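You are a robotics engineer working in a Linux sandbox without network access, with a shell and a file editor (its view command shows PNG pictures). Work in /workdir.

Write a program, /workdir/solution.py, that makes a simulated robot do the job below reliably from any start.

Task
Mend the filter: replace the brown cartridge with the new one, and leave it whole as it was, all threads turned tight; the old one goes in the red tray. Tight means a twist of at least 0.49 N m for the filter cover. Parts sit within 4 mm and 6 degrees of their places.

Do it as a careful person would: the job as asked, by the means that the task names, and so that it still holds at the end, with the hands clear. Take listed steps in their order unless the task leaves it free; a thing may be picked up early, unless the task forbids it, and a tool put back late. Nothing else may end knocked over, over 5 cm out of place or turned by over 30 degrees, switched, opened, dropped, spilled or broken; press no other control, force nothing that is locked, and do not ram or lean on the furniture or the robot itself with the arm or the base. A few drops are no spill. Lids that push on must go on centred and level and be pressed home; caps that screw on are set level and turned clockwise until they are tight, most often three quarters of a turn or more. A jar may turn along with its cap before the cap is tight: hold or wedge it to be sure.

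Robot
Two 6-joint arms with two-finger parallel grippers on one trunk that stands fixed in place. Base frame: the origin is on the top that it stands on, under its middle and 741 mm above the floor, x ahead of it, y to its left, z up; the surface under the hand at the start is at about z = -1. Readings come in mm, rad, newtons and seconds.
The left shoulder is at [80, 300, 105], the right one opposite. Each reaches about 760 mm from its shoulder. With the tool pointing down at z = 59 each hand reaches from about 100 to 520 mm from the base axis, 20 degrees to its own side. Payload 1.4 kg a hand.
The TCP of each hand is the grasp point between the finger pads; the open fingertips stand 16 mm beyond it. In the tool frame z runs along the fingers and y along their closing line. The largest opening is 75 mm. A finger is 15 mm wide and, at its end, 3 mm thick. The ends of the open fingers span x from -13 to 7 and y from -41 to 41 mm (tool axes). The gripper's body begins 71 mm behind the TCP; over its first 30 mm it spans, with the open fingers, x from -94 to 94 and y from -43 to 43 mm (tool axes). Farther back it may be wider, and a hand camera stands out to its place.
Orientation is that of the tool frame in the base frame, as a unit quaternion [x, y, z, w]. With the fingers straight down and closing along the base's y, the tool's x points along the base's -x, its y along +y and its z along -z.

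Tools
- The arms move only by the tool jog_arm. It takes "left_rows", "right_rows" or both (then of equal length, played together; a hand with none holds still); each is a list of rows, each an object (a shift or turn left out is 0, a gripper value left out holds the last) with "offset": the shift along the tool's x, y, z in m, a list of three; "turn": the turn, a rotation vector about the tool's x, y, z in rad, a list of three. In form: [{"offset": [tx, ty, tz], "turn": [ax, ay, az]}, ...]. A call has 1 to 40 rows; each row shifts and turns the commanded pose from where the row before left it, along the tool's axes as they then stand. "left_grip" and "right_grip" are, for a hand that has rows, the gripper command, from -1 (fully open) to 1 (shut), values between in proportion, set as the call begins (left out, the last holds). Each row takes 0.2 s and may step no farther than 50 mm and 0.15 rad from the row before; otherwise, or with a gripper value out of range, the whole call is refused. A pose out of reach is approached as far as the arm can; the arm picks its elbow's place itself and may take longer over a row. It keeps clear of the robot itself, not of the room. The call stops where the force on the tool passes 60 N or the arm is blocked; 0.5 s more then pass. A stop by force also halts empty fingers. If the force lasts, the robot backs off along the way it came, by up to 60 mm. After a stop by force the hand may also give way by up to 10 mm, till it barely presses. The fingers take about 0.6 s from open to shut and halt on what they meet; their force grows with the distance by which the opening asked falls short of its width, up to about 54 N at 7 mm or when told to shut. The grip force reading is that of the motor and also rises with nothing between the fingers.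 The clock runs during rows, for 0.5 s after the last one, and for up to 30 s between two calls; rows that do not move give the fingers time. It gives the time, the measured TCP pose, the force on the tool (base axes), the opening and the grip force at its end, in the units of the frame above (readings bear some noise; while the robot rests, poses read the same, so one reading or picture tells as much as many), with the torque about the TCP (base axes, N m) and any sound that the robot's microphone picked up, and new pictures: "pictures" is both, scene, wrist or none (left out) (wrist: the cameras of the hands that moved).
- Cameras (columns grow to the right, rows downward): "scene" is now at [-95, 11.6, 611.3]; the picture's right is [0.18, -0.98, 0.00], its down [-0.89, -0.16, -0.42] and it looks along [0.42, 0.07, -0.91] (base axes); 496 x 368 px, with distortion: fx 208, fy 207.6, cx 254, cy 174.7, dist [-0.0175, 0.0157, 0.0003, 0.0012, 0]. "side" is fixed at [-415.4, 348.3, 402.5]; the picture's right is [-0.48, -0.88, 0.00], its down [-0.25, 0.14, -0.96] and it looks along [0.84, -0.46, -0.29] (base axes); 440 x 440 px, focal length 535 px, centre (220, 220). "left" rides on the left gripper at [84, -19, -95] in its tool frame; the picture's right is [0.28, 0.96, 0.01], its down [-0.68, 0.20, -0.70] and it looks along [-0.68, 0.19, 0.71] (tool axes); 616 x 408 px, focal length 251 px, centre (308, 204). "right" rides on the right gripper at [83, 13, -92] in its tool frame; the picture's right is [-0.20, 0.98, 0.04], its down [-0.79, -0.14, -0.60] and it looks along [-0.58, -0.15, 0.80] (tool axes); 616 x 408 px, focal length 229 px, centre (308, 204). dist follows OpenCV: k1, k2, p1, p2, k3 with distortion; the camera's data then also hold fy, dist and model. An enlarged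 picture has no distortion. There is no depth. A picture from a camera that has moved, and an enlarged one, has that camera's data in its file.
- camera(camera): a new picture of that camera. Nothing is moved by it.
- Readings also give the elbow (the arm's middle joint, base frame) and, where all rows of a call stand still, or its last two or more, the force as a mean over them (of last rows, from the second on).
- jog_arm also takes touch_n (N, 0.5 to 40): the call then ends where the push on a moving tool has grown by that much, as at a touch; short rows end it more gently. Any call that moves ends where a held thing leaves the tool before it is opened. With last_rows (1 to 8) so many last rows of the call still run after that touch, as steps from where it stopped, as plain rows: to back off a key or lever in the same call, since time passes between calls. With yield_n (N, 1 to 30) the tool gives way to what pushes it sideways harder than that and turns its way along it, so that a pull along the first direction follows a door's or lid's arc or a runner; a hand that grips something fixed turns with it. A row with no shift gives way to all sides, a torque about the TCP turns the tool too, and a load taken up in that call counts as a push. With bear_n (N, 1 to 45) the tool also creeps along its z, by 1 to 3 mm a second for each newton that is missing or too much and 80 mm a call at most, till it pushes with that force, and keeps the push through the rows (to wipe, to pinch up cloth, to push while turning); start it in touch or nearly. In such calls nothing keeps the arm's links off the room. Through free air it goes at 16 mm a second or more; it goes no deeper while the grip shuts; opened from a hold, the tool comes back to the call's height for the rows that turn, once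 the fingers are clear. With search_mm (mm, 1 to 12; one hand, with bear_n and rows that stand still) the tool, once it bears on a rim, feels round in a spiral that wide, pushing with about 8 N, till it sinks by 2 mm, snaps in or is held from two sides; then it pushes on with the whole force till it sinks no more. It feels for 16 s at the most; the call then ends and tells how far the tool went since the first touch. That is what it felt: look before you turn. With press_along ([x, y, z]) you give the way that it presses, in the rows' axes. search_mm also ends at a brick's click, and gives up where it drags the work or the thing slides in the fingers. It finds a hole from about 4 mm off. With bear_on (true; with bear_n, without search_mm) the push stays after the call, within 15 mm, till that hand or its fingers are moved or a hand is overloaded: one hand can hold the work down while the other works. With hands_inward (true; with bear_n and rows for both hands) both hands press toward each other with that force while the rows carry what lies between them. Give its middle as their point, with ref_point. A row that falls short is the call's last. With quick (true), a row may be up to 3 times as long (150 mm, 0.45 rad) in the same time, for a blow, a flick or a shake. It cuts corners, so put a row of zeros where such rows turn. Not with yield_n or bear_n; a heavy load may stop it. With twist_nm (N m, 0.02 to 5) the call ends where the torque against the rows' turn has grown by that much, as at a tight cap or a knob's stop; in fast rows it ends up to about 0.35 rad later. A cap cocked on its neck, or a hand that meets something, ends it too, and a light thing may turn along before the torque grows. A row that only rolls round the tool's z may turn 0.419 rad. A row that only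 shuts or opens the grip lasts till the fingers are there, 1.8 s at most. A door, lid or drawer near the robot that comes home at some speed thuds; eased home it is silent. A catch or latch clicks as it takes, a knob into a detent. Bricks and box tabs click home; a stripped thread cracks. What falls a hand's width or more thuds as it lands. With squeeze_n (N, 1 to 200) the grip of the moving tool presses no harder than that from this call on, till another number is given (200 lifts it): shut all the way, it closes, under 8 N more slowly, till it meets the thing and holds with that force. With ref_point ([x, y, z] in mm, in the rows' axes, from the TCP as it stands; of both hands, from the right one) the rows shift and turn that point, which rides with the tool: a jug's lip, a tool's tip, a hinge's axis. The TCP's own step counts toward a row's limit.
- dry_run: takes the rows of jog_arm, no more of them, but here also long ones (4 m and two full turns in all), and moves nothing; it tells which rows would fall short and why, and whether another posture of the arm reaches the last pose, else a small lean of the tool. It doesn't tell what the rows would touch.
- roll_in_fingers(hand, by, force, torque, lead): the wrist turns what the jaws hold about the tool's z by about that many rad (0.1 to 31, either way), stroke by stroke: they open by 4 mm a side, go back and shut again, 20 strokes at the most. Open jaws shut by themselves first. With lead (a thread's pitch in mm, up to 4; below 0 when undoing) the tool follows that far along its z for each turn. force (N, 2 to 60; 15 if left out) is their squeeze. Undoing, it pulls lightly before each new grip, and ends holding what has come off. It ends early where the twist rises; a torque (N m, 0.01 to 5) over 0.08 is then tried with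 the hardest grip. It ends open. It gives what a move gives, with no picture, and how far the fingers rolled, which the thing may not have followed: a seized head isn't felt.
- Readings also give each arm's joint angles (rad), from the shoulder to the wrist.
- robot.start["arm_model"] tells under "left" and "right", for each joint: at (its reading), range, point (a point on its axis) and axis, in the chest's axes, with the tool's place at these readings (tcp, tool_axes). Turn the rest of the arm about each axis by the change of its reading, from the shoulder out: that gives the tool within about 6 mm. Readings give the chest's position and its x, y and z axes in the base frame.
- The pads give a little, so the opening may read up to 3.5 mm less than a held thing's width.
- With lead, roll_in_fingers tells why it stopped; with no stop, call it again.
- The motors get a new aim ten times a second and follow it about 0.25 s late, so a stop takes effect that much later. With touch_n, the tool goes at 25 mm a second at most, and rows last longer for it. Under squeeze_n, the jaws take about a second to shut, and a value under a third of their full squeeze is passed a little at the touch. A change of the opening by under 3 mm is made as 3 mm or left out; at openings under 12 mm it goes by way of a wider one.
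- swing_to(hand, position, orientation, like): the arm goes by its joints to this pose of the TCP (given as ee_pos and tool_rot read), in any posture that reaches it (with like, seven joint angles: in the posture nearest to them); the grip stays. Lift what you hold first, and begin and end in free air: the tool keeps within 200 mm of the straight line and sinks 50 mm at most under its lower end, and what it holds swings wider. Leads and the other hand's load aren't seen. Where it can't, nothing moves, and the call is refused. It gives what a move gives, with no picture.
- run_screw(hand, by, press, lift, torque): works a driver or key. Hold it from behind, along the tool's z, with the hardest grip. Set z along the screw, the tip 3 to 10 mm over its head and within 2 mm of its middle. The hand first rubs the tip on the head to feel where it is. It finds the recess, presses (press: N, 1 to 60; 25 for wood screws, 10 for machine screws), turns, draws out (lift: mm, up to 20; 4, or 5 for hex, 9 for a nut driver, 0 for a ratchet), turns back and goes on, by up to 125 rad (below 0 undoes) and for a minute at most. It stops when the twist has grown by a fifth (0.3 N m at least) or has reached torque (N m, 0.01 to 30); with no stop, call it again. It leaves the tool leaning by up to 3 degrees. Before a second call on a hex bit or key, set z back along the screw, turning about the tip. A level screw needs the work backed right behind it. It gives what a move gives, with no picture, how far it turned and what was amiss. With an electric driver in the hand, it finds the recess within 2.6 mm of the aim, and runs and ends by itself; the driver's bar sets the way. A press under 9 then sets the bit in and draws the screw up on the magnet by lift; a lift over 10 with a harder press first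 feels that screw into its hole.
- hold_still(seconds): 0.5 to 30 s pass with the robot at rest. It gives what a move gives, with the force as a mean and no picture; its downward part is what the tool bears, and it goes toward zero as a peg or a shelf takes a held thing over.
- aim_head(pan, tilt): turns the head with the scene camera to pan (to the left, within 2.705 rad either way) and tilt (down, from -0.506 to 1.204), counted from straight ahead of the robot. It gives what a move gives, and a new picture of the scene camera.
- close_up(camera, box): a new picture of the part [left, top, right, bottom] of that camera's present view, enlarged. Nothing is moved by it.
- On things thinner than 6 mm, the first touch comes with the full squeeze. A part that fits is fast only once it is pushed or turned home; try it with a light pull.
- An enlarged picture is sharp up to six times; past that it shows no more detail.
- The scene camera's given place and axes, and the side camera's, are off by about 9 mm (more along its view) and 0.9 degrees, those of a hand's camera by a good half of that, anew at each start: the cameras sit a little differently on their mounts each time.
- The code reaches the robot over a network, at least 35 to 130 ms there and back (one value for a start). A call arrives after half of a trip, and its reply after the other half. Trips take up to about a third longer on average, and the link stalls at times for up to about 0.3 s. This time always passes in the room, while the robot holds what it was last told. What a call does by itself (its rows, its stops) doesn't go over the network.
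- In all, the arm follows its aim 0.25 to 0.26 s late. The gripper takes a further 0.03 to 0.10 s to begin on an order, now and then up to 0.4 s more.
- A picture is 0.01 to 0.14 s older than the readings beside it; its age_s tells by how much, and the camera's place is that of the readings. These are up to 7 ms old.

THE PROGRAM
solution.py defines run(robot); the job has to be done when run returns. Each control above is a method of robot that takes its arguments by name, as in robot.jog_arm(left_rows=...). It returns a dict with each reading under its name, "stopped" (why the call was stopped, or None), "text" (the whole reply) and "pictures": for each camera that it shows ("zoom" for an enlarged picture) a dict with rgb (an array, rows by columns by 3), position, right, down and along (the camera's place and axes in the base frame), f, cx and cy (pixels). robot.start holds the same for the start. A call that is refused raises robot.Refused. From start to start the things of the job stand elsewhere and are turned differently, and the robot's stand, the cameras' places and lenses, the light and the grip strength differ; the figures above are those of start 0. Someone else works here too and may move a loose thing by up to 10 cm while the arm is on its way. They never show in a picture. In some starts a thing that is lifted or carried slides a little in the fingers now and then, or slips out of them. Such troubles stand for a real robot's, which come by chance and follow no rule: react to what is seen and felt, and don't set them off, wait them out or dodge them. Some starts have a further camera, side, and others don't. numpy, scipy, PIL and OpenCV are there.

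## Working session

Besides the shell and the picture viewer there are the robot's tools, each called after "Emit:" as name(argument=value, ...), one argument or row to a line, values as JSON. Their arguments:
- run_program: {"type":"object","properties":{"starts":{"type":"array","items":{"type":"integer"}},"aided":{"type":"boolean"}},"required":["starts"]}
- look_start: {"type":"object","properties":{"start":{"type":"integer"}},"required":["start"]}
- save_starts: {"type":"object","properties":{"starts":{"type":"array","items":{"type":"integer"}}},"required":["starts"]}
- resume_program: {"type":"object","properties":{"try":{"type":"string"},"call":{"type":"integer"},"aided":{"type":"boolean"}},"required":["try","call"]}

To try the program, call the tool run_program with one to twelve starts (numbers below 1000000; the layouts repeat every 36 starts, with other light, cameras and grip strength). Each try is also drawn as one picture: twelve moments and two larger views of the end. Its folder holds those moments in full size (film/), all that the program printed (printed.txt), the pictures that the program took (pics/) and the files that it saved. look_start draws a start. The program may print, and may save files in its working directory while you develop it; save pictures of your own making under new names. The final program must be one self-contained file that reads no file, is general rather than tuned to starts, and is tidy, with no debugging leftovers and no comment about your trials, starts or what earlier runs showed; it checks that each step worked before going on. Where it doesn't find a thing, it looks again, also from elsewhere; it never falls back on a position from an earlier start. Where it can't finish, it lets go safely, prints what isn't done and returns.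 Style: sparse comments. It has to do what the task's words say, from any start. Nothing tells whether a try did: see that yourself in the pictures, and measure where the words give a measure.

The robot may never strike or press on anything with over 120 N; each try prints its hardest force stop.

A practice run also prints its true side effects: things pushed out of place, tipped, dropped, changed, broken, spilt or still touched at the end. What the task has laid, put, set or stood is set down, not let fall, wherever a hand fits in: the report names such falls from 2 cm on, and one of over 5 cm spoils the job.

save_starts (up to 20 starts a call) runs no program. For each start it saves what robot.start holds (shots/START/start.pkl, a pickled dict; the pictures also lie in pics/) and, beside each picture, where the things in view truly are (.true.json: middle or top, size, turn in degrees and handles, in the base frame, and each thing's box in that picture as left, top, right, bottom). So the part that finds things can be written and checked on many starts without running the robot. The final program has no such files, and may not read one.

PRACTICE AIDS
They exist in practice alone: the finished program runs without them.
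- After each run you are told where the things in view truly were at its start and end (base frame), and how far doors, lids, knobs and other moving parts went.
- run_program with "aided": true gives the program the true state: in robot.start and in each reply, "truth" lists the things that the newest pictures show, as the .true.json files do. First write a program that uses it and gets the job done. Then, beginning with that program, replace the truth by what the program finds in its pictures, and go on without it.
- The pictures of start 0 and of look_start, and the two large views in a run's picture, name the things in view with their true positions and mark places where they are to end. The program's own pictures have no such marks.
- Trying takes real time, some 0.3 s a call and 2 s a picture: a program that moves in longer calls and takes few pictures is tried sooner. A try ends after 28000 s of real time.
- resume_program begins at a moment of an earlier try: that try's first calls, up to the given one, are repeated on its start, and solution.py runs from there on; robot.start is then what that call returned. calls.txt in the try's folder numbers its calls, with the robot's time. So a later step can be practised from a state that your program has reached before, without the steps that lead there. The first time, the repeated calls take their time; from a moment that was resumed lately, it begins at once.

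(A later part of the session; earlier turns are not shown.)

```bash
cd /workdir && cut -c1-230 runs/011_start3/log.txt | head -150
```

```text
   0    0.0  take_stock 
   1    0.0    update> left q 0.99 base [0. 0. 0.] dq [-0.  0. -0. -0.  0. -0.] mount [-4.2 -5.3 -1.   0.1 -0.1 -0. ] 
   2    0.0    update> right q 0.93 base [0. 0. 0.] dq [-0.  0.  0.  0.  0.  0.] mount [-3.3 -3.6  4.9  0.1 -0.1  0. ] 
   4    1.6    update> scene q 0.77 base [279.  -63.8  -1.3] dq  mount [ 0.1 -0.7 -3.3  0.4 -0.3  0.2] 
   4    1.6    register_whole> scene True q 0.77 len 1322.0 (6s)
   4    1.6    match> filter scene ok q 0.75 len 580 d [-0.2 -0.6 -0.4] [-0.2  0.5  0. ] at [278.8 -64.4  20.3] yaw 80 tilt 0.6  
   4    1.6    update> scene q 0.75 base [281.6 -63.2  -1. ] dq  mount [ 0.1 -0.5 -2.7  0.6 -0.4  0.3] 
   4    1.6    match> cover scene ok q 0.78 len 710 d [-0.4  0.7  0.9] [-0.3  0.1  4.7] at [281.1 -62.6 111.4] yaw 72 tilt 0.3 TRUE [285. -56. 104.] yaw -99 tilt 0 
   4    1.6    update> scene q 0.78 base [282.3 -61.   -0.8] dq  mount [ 0.2 -0.3 -2.3  0.7 -0.6  0.4] 
   6    1.6    match> leaflet scene ok q 0.98 len 1084 d [ 1.3  0.2 -0.7] [-0.1 -0.1  1. ] at [ 493.8 -112.3  132. ] yaw -14 tilt 0.1 TRUE [ 498. -104.  125.] yaw -103 tilt 0 
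   8    1.6    match> red tray scene ok q 0.95 len 654 d [-1.2 -1.4  0.4] [ 0.3 -0.7  3.4] at [286.3 151.1  17. ] yaw 23 tilt 0.8 TRUE [287. 156.  10.] yaw -66 tilt 0 
  10    1.6    match> new cartridge scene ok q 0.95 len 502 d [-1.3  0.4 -0.3] [-0.5 -0.5 -0. ] at [ 246.2 -287.1   61.4] yaw 0 tilt 0.7 TRUE [ 253. -282.   55.] yaw -140 tilt 0 
  10    1.6    route> 1 legs, least gap 65 
  11   18.7    follow> l [299.8 302.  300.3] az 1 ln 55 err [-0.2  1.9  0.3] [ 0.3 -0.   0.4] F [1.3, -0.4, 3.5] Tz 0.0 w 75.0 
  12   19.5    route> 1 legs, least gap 31 
  13   22.7    follow> r [ 298.4 -301.1  298.7] az -0 ln 55 err [-1.6 -1.2 -1.3] [-0.2  0.2 -0.2] F [1.5, 0.3, 4.5] Tz 0.02 w 75.0 
  15   23.5    match> leaflet scene ok q 1.00 len 1352 d [ 0.2 -0.1 -0.2] [-0.   0.1 -0. ] at [ 493.9 -112.4  131.8] yaw -14 tilt 0.1 TRUE [ 498. -104.  125.] yaw -103 tilt 0 
  15   23.5    locate red tray
  16   23.5      match> red tray scene ok q 0.92 len 630 d [-0.4 -0.2  0.2] [ 0.2 -0.6  0. ] at [286.  150.9  17.3] yaw 23 tilt 1.4 TRUE [287. 156.  10.] yaw -66 tilt 0 
  16   23.5    locate new cartridge
  17   23.5      match> new cartridge scene ok q 1.00 len 526 d [ 0.1  0.  -0.1] [-0.2 -0.2  0. ] at [ 246.2 -287.1   61.3] yaw 0 tilt 1.0 TRUE [ 253. -282.   55.] yaw -140 tilt 0 
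  17   23.5    calibrate left
  17   23.5      route> 1 legs, least gap 51 
  18   27.7      follow> l [221.2  27.9 179.8] az -65 ln 15 err [-6.  -0.5  0.6] [-0.5  1.4 -1. ] F [-2.7, 4.9, -5.1] Tz -0.01 w 75.0 
  19   27.7      update> left q 0.99 base [282.3 -61.   -0.8] dq [-0.  0. -0. -0.  0. -0.] mount [-4.2 -5.3 -1.   0.2 -0.1 -0.1] 
  19   27.7      update> left q 0.76 base [284.4 -59.1  -4.7] dq [-0.  -0.  -0.   0.7  0.4  0.5] mount [-4.3 -5.1 -1.   0.2 -0.1 -0.1] 
  19   27.7      register_whole> left True q 0.76 len 1158.0 
  19   27.7      match> filter left ok q 0.71 len 478 d [-0.1 -0.2  0.3] [-0.1  0.3 -0.4] at [284.3 -59.3  17.6] yaw 79 tilt 0.3  
  19   27.7      update> left q 0.71 base [285.1 -58.8  -4.7] dq [-0.  -0.  -0.   0.7  0.5  0.7] mount [-4.3 -5.2 -1.   0.2 -0.1 -0.1] 
  19   27.7      match> cover left ok q 0.82 len 456 d [ 0.2  0.  -1. ] [-0.2  0.1 -0. ] at [285.2 -58.8 106.3] yaw 72 tilt 0.2 TRUE [285. -56. 104.] yaw -99 tilt 0 
  19   27.7      update> left q 0.82 base [285.2 -58.2  -5.1] dq [-0.   0.  -0.   0.8  0.6  0.7] mount [-4.4 -5.1 -1.   0.2 -0.1 -0.1] 
  19   27.7      route> 1 legs, least gap 36 
  20   30.7      follow> l [194.8 -11.2 139.8] az -27 ln 25 err [ 2.4 -2.1 -5.1] [ 0.2 -0.4  0.5] F [2.7, -4.7, 2.6] Tz -0.04 w 75.0 
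  21   30.7      update> left q 0.96 base [285.3 -58.2  -5.1] dq [-0.   0.  -0.   0.8  0.6  0.7] mount [-4.4 -5.1 -0.9  0.2 -0.1 -0.1] 
  21   30.7      update> left q 0.85 base [285.9 -59.6  -5.6] dq [-0.   0.2  0.   0.5  0.5  0.5] mount [-4.5 -5.1 -1.   0.3  0.  -0.1] 
  21   30.7      register_whole> left True q 0.85 len 1160.0 
  21   30.7      match> filter left ok q 0.84 len 590 d [ 1.5 -0.2  1.6] [-0.1  0.1  0.2] at [287.4 -59.8  18. ] yaw 80 tilt 0.1  
  21   30.7      update> left q 0.84 base [286.8 -62.4  -6.4] dq [ 0.   0.5  0.1 -0.   0.3  0.2] mount [-4.8 -5.  -1.1  0.3  0.1 -0.1] 
  21   30.7      match> cover left ok q 0.66 len 194 d [-1.8  0.5 -1. ] [0.1 0.1 0. ] at [285.  -61.9 103.8] yaw 72 tilt 0.1 TRUE [285. -56. 104.] yaw -99 tilt 0 
  21   30.7      update> left q 0.66 base [286.5 -62.1  -6.3] dq [0.  0.5 0.1 0.  0.3 0.2] mount [-4.8 -5.  -1.1  0.3  0.1 -0.1] 
  21   30.7      route> 2 legs, least gap 34 
  22   35.0      follow> l [284.9  44.4 141.5] az -87 ln 25 err [ 2.1  1.6 -2.2] [ 0.5 -0.   0.4] F [4.5, -4.4, 3.1] Tz 0.09 w 75.0 
  23   35.0      update> left q 0.94 base [286.6 -62.2  -6.3] dq [-0.   0.5  0.1  0.   0.3  0.2] mount [-4.8 -4.9 -1.   0.3  0.1 -0.1] 
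  23   35.0      update> left q 0.67 base [286.1 -61.7  -6.4] dq [0.1 0.5 0.1 0.1 0.3 0.3] mount [-4.9 -5.  -1.   0.3  0.2 -0.1] 
  23   35.0      register_whole> left True q 0.67 len 814.0 
  23   35.0      match> filter left ok q 0.65 len 430 d [ 0.3  0.1 -0.6] [-0.3 -0.2 -0.3] at [286.4 -61.6  15. ] yaw 79 tilt 0.3  
  23   35.0      update> left q 0.65 base [285.8 -61.2  -6.6] dq [0.1 0.5 0.1 0.2 0.3 0.5] mount [-5.  -5.1 -1.   0.3  0.2 -0.1] 
  23   35.0      match> cover left ok q 0.78 len 334 d [-0.   0.2  0.5] [-0.2  0.1  0. ] at [285.7 -61.1 104.1] yaw 72 tilt 0.2 TRUE [285. -56. 104.] yaw -99 tilt 0 
  23   35.0      update> left q 0.78 base [285.8 -61.2  -6.6] dq [0.1 0.5 0.1 0.2 0.3 0.5] mount [-5.  -5.1 -1.   0.3  0.2 -0.1] 
  23   35.0      route> 1 legs, least gap 39 
  24   40.0      follow> l [297.3 301.2 303.4] az 0 ln 56 err [-2.7  1.1  3.4] [ 0.  -0.6  0.4] F [1.2, -1.7, 3.9] Tz -0.08 w 75.0 
  24   40.0    calibrate right
  24   40.0      route> 1 legs, least gap 45 
  25   43.7      follow> r [ 211.5 -136.7  171.8] az 48 ln 15 err [-2.1  0.8 -1.6] [ 0.   0.5 -0.5] F [0.4, -1.2, 1.6] Tz -0.04 w 75.0 
  26   43.7      update> right q 0.99 base [285.8 -61.2  -6.6] dq [ 0. -0. -0. -0. -0. -0.] mount [-3.3 -3.7  5.   0.1 -0.1  0. ] 
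  26   43.7      update> right q 0.71 base [285.1 -59.8  -5.8] dq [-1.   0.2  0.4  2.   2.4  1. ] mount [-3.  -3.6  4.9  0.1 -0.2  0. ] 
  26   43.7      register_whole> right True q 0.71 len 1042.0 
  26   43.7      match> filter right ok q 0.80 len 526 d [-0.7  0.8  0.5] [0.2 0.1 0. ] at [284.4 -59.   16.7] yaw 80 tilt 0.2  
  26   43.7      update> right q 0.80 base [285.1 -59.8  -5.7] dq [-1.   0.3  0.4  2.   2.5  0.9] mount [-3.  -3.6  4.9  0.1 -0.2  0. ] 
  26   43.7      match> cover right NO q 0.59 len 272 d [-2.3  0.3 -0.5] [ 0.1  0.4 -0. ] at [282.8 -59.5 104.6] yaw 72 tilt 0.4 TRUE [285. -56. 104.] yaw -99 tilt 0 
  26   43.7      route> 1 legs, least gap 41 
  27   46.4      follow> r [ 262.5 -162.5  175.6] az 75 ln 15 err [ 1.3 -0.5  1.3] [ 0.1 -0.5  0. ] F [-3.6, -1.8, -4.7] Tz -0.04 w 75.0 
  28   46.4      update> right q 0.99 base [285.1 -59.8  -5.7] dq [-1.   0.3  0.4  2.   2.5  0.9] mount [-3.  -3.7  5.   0.1 -0.2 -0. ] 
  28   46.4      update> right q 0.77 base [284.  -60.6  -6. ] dq [-1.   0.2  0.4  2.3  2.4  1.1] mount [-3.  -3.9  5.1  0.  -0.2  0. ] 
  28   46.4      register_whole> right True q 0.77 len 1232.0 
  28   46.4      match> filter right ok q 0.77 len 548 d [ 1.3 -1.1 -0.8] [ 0.1 -0.1 -0.1] at [285.3 -61.7  15.1] yaw 80 tilt 0.1  
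  28   46.4      update> right q 0.77 base [282.5 -61.8  -6.2] dq [-0.9  0.   0.4  2.7  2.4  1.3] mount [-2.8 -4.2  5.2 -0.1 -0.3  0.1] 
  28   46.4      match> cover right ok q 0.82 len 422 d [-0.1  0.4 -0.4] [0.2 0.  4.6] at [282.4 -61.4 104.1] yaw 77 tilt 0.2 TRUE [285. -56. 104.] yaw -99 tilt 0 
  28   46.4      update> right q 0.82 base [282.6 -61.8  -6.3] dq [-0.9  0.   0.4  2.7  2.4  1.3] mount [-2.8 -4.2  5.2 -0.1 -0.3  0.1] 
  28   46.4      route> 2 legs, least gap 33 
  29   50.6      follow> r [181.9 -91.5 141.1] az 15 ln 15 err [-0.2  0.8 -2.6] [-0.7  0.2  0.4] F [3.1, 3.9, 2.3] Tz 0.08 w 75.0 
  30   50.6      update> right q 0.97 base [282.6 -61.8  -6.3] dq [-0.9  0.   0.4  2.7  2.4  1.3] mount [-2.8 -4.2  5.2 -0.1 -0.3  0.1] 
  30   50.6      update> right q 0.78 base [282.8 -61.5  -6.4] dq [-1.   0.1  0.4  2.6  2.3  1.1] mount [-2.6 -4.2  5.1 -0.1 -0.3  0.1] 
  30   50.6      register_whole> right True q 0.78 len 918.0 
  30   50.6      match> filter right ok q 0.81 len 544 d [0.9 0.6 2.2] [ 0.2 -0.2 -0.5] at [283.8 -60.9  17.9] yaw 79 tilt 0.3  
  30   50.6      update> right q 0.81 base [283.1 -61.1  -6.6] dq [-1.   0.3  0.5  2.5  2.1  0.8] mount [-2.4 -4.2  5.1 -0.1 -0.5  0.1] 
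  30   50.6      match> cover right ok q 0.73 len 320 d [ 0.4 -0.1  1. ] [ 0.2  0.  -0. ] at [283.4 -61.1 104.8] yaw 77 tilt 0.2 TRUE [285. -56. 104.] yaw -99 tilt 0 
  30   50.6      update> right q 0.73 base [283.1 -61.   -6.6] dq [-1.   0.4  0.5  2.5  2.1  0.8] mount [-2.4 -4.2  5.1 -0.1 -0.5  0.1] 
  30   50.6      route> 3 legs, least gap 30 
  31   55.2      follow> r [ 298.9 -300.7  303.2] az 0 ln 56 err [-1.1 -0.8  3.2] [-0.1 -0.7  0.1] F [-0.7, 1.5, -3.0] Tz -0.1 w 75.0 
  32   55.2    match> filter scene ok q 0.79 len 608 d [ 0.1 -0.   0.1] [-0.1  0.3 -0. ] at [283.2 -61.   15.5] yaw 79 tilt 0.3  
  32   55.2    update> scene q 0.79 base [283.2 -61.   -6.6] dq  mount [-1.3  2.2  2.9  0.7 -0.5  0.7] 
  32   55.2    match> cover scene ok q 0.74 len 674 d [-0.6  0.2  1. ] [-0.1 -0.1 -2.8] at [282.6 -60.8 105.8] yaw 74 tilt 0.2 TRUE [285. -56. 104.] yaw -99 tilt 0 
  32   55.2    update> scene q 0.74 base [283.1 -61.   -6.6] dq  mount [-0.9  2.   3.   0.7 -0.5  0.7] 
  32   55.2  unscrew 
  32   55.2    grasp left cover
  33   57.0      fingers> l 48 -> 48.0 force 0.0 at [295.8 300.4 301.9] 
  33   57.0      route> 1 legs, least gap 37 
  34   61.9      follow> l [290.8 -20.9 239.7] az -106 ln 50 err [-3.7  0.5  2.2] [-0.3 -0.1 -0.3] F [-5.2, 3.4, -5.7] Tz 0.05 w 48.0 
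  35   61.9      match> cover left ok q 0.97 len 400 d [ 1.4 -2.2 -1.4] [-0.9 -0.3  4.8] at [284.6 -63.2 104.3] yaw 79 tilt 1.0 TRUE [285. -56. 104.] yaw -99 tilt 0 
  36   64.6      follow> l [286.4 -56.2 187.4] az -102 ln 50 err [ 2.5 -2.1 -6.7] [ 0.5  0.6 -0.1] F [6.4, -3.2, 3.4] Tz -0.04 w 48.0 
  37   66.0      follow> l [284.6 -55.1 181.3] az -101 ln 50 err [ 0.7 -0.9 -0.8] [0.3 0.2 0. ] F [5.7, -2.9, 3.8] Tz -0.06 w 48.0 
  38   67.6      fingers> l 0 -> 15.6 force 54.6 at [283.4 -55.1 181. ] 
  39   70.5    follow> l [280.2 -54.7 182. ] az -51 ln 50 err [1.5 1.8 0.4] [ 0.3 -1.2 -0.6] F [-0.2, 1.7, 0.2] Tz -0.19 w 15.6 
  39   70.5    turn> 50 -> 49.6 TRUE [285. -56. 104.] yaw -51 tilt 0 [23.0, 185.0] (4s)
  39   70.5    draw_up left
  40   71.9      follow> l [280.9 -54.5 183.2] az -50 ln 49 err [  0.7   0.2 -12.9] [0.6 0.6 0.7] F [0.4, 3.6, -8.8] Tz -0.14 w 15.6 trim [ 0.1 -1.2 -1.2  1.1 -0.1 -0.4] bel [282.6 -59.8 105.9] TRUE [285. -56. 104.] yaw -50 tilt 0
  40   71.9    draw_up> False 
  41   73.1    follow> l [279.6 -55.  182. ] az -51 ln 50 err [-0.6 -0.3  0. ] [0.1 0.2 0. ] F [2.9, -4.5, 6.7] Tz 0.14 w 15.6 
  42   76.7    follow> l [277.3 -57.6 183. ] az -0 ln 50 err [1.  1.9 0.4] [ 0.4  0.4 -0.6] F [2.8, 6.2, -0.6] Tz -0.19 w 15.6 
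  42   76.7    turn> 51 -> 50.2 TRUE [285. -56. 105.] yaw 0 tilt 0 [24.0, 186.0] (4s)
  42   76.7    let_go left
  44   78.8      fingers> l 48 -> 47.6 force 0.3 at [278.  -56.9 183. ] 
  45   81.2      follow> l [242.9 -54.4 239.8] az -0 ln 49 err [-0.8  2.2  2.6] [-0.1  0.2  0.3] F [0.5, 8.0, -5.4] Tz -0.05 w 47.6 
  45   81.2    route> 1 legs, least gap 39 
  46   86.2    follow> l [302.2 300.9 299.2] az 0 ln 55 err [ 2.2  0.8 -0.8] [ 0.3 -0.4 -0.1] F [1.9, -1.6, 4.9] Tz 0.09 w 47.6 
  46   86.2    grasp right cover
  47   87.7      fingers> r 48 -> 48.0 force 0.0 at [ 298.9 -300.   303.6] 
  47   87.7      route> 1 legs, least gap 37 
  48   91.9      follow> r [240.6 -60.  239. ] az -1 ln 50 err [-0.8 -0.1  1.9] [ 0.5  0.  -0. ] F [1.5, -4.8, -3.8] Tz 0.09 w 48.0 
  49   91.9      match> cover right ok q 0.87 len 360 d [ 2.1 -1.3  0.6] [ 0.2 -0.5 -1.1] at [284.7 -62.  106. ] yaw 178 tilt 0.5 TRUE [285. -56. 105.] yaw 0 tilt 0 
  50   94.3      follow> r [276.2 -60.7 193.8] az -3 ln 50 err [ 0.2 -0.3 -1.4] [-0.2 -0.2  0. ] F [-1.7, 2.3, 2.9] Tz -0.07 w 48.0 
  51   95.5      follow> r [276.2 -60.3 181.2] az -2 ln 50 err [ 0.2  0.1 -2. ] [-0.3  0.1  0.1] F [-0.1, 4.8, 2.8] Tz -0.04 w 48.0 
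  52   96.5      follow> r [275.8 -60.4 182.9] az -3 ln 50 err [-0.2 -0.1 -0.3] [-0.2  0.2 -0. ] F [0.2, -0.1, -3.6] Tz -0.02 w 48.0 
  53   98.1      fingers> r 0 -> 15.6 force 54.6 at [275.7 -61.8 182.9] 
  54  101.0    follow> r [277.4 -65.9 182.8] az 40 ln 50 err [-1.   0.3 -0.5] [ 0.4  0.4 -0.4] F [0.3, 2.8, 2.5] Tz -0.17 w 15.6 
  54  101.0    turn> 43 -> 42.4 TRUE [285. -56. 105.] yaw 42 tilt 0 [24.0, 187.0] (4s)
  54  101.0    draw_up right
  55  102.4      follow> r [278.4 -65.6 183.7] az 40 ln 48 err [  1.    0.4 -13.2] [-0.9  1.   0. ] F [-1.3, -0.4, -15.4] Tz -0.07 w 15.6 trim [ 0.2 -0.8 -1.3  0.8  0.3 -0. ] bel [282.3 -61.5 106.5] TRUE [285. -56. 106.] yaw 42 ti
  55  102.4    draw_up> False 
  56  103.6    follow> r [276.5 -65.4 182.9] az 40 ln 49 err [-1.   0.6  0.1] [-0.3  0.1  0.2] F [3.5, 4.0, 6.1] Tz -0.04 w 15.6 
  57  106.4    follow> r [281.3 -68.1 181.6] az 83 ln 49 err [-0.1  0.3 -1.8] [-0.2  0.3 -0.2] F [-3.7, 0.5, -0.3] Tz -0.18 w 15.6 
  57  106.4    turn> 43 -> 43.0 TRUE [285. -56. 106.] yaw 84 tilt 0 [25.0, 187.0] (3s)
  57  106.4    let_go right
  59  108.5      fingers> r 48 -> 47.6 force 0.1 at [281.1 -68.  181.6] 
  60  110.7      follow> r [ 277.9 -102.2  232.9] az 83 ln 49 err [ 0.9 -0.3 -3. ] [-0.3  0.3 -0.1] F [-3.2, 1.4, -2.8] Tz -0.09 w 47.6 
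  60  110.7    route> 1 legs, least gap 32 
  61  114.3    follow> r [ 297.8 -299.8  300.6] az 0 ln 55 err [-2.2  0.1  0.6] [ 0.2 -0.3  0.1] F [1.7, 1.2, 3.8] Tz 0.08 w 47.6 
  61  114.3    grasp left cover
  61  114.3      route> 1 legs, least gap 37 
  62  119.3      follow> l [288.7 -21.2 239.6] az -96 ln 50 err [ 1.  -1.4  1.5] [-0.4 -0.9 -0.3] F [-3.6, 3.4, -4.7] Tz 0.05 w 47.6 
  63  119.3      match> cover left ok q 0.93 len 380 d [ 0.7 -1.8 -0.3] [-0.7 -0.3  0.5] at [283.4 -62.4 106. ] yaw -96 tilt 0.8 TRUE [285. -56. 106.] yaw 84 tilt 0 
  64  121.4      follow> l [282.5 -53.4 194.6] az -96 ln 50 err [-0.9  0.4 -0.5] [-0.   0.4  0.2] F [0.9, 0.3, 3.3] Tz -0.04 w 47.6 
  65  122.6      follow> l [283.1 -54.4 182. ] az -96 ln 50 err [-0.3 -0.6 -1.1] [ 0.2 -0.2 -0.1] F [2.6, -1.0, 3.6] Tz 0.0 w 47.6 
  66  124.1      fingers> l 0 -> 15.6 force 55.0 at [283.1 -54.6 182.1] 
  67  126.9    follow> l [280.4 -54.3 183.3] az -50 ln 49 err [1.7 1.8 0.7] [0.3 0.2 0.2] F [-1.2, 5.2, -3.2] Tz -0.23 w 15.6 
  67  126.9    turn> 46 -> 45.9 TRUE [285. -56. 106.] yaw 130 tilt 0 [25.0, 187.0] (3s)
  67  126.9    draw_up left
  68  128.3      follow> l [280.9 -54.1 184.5] az -50 ln 48 err [  0.5   0.2 -12.8] [1.  0.7 0.3] F [-0.7, 5.6, -11.4] Tz -0.2 w 15.6 trim [-0.1 -0.3 -1.3  1.2 -0.2 -0.2] bel [282.2 -58.9 106.8] TRUE [285. -56. 106.] yaw 131 tilt 
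  68  128.3    draw_up> False 
  69  129.5    follow> l [280.1 -54.3 183.8] az -50 ln 49 err [-0.3  0.   0.5] [ 0.3  0.1 -0.1] F [2.4, -4.8, 5.8] Tz 0.19 w 15.6 
  70  132.6    follow> l [277.7 -56.7 185. ] az -5 ln 49 err [1.2 1.2 0.7] [ 0.5  0.3 -0.7] F [2.4, 5.9, -3.9] Tz -0.18 w 15.6 
  70  132.6    turn> 45 -> 44.8 TRUE [285. -56. 107.] yaw 175 tilt 0 [26.0, 188.0] 
  70  132.6    let_go left
  72  134.8      fingers> l 48 -> 47.6 force 0.1 at [278.2 -56.2 185. ] 
  73  137.2      follow> l [243.8 -50.3 242.1] az -5 ln 49 err [-0.8  2.7  2.4] [-0.2  0.2  0.1] F [1.1, 7.5, -6.7] Tz -0.01 w 47.6 
  73  137.2    route> 1 legs, least gap 41 
  74  141.9    follow> l [302.7 300.1 299.3] az 0 ln 55 err [ 2.7  0.  -0.7] [ 0.1 -0.2  0. ] F [2.0, -3.0, 4.7] Tz 0.07 w 47.6 
  74  141.9    grasp right cover
  74  141.9      route> 1 legs, least gap 37 
```

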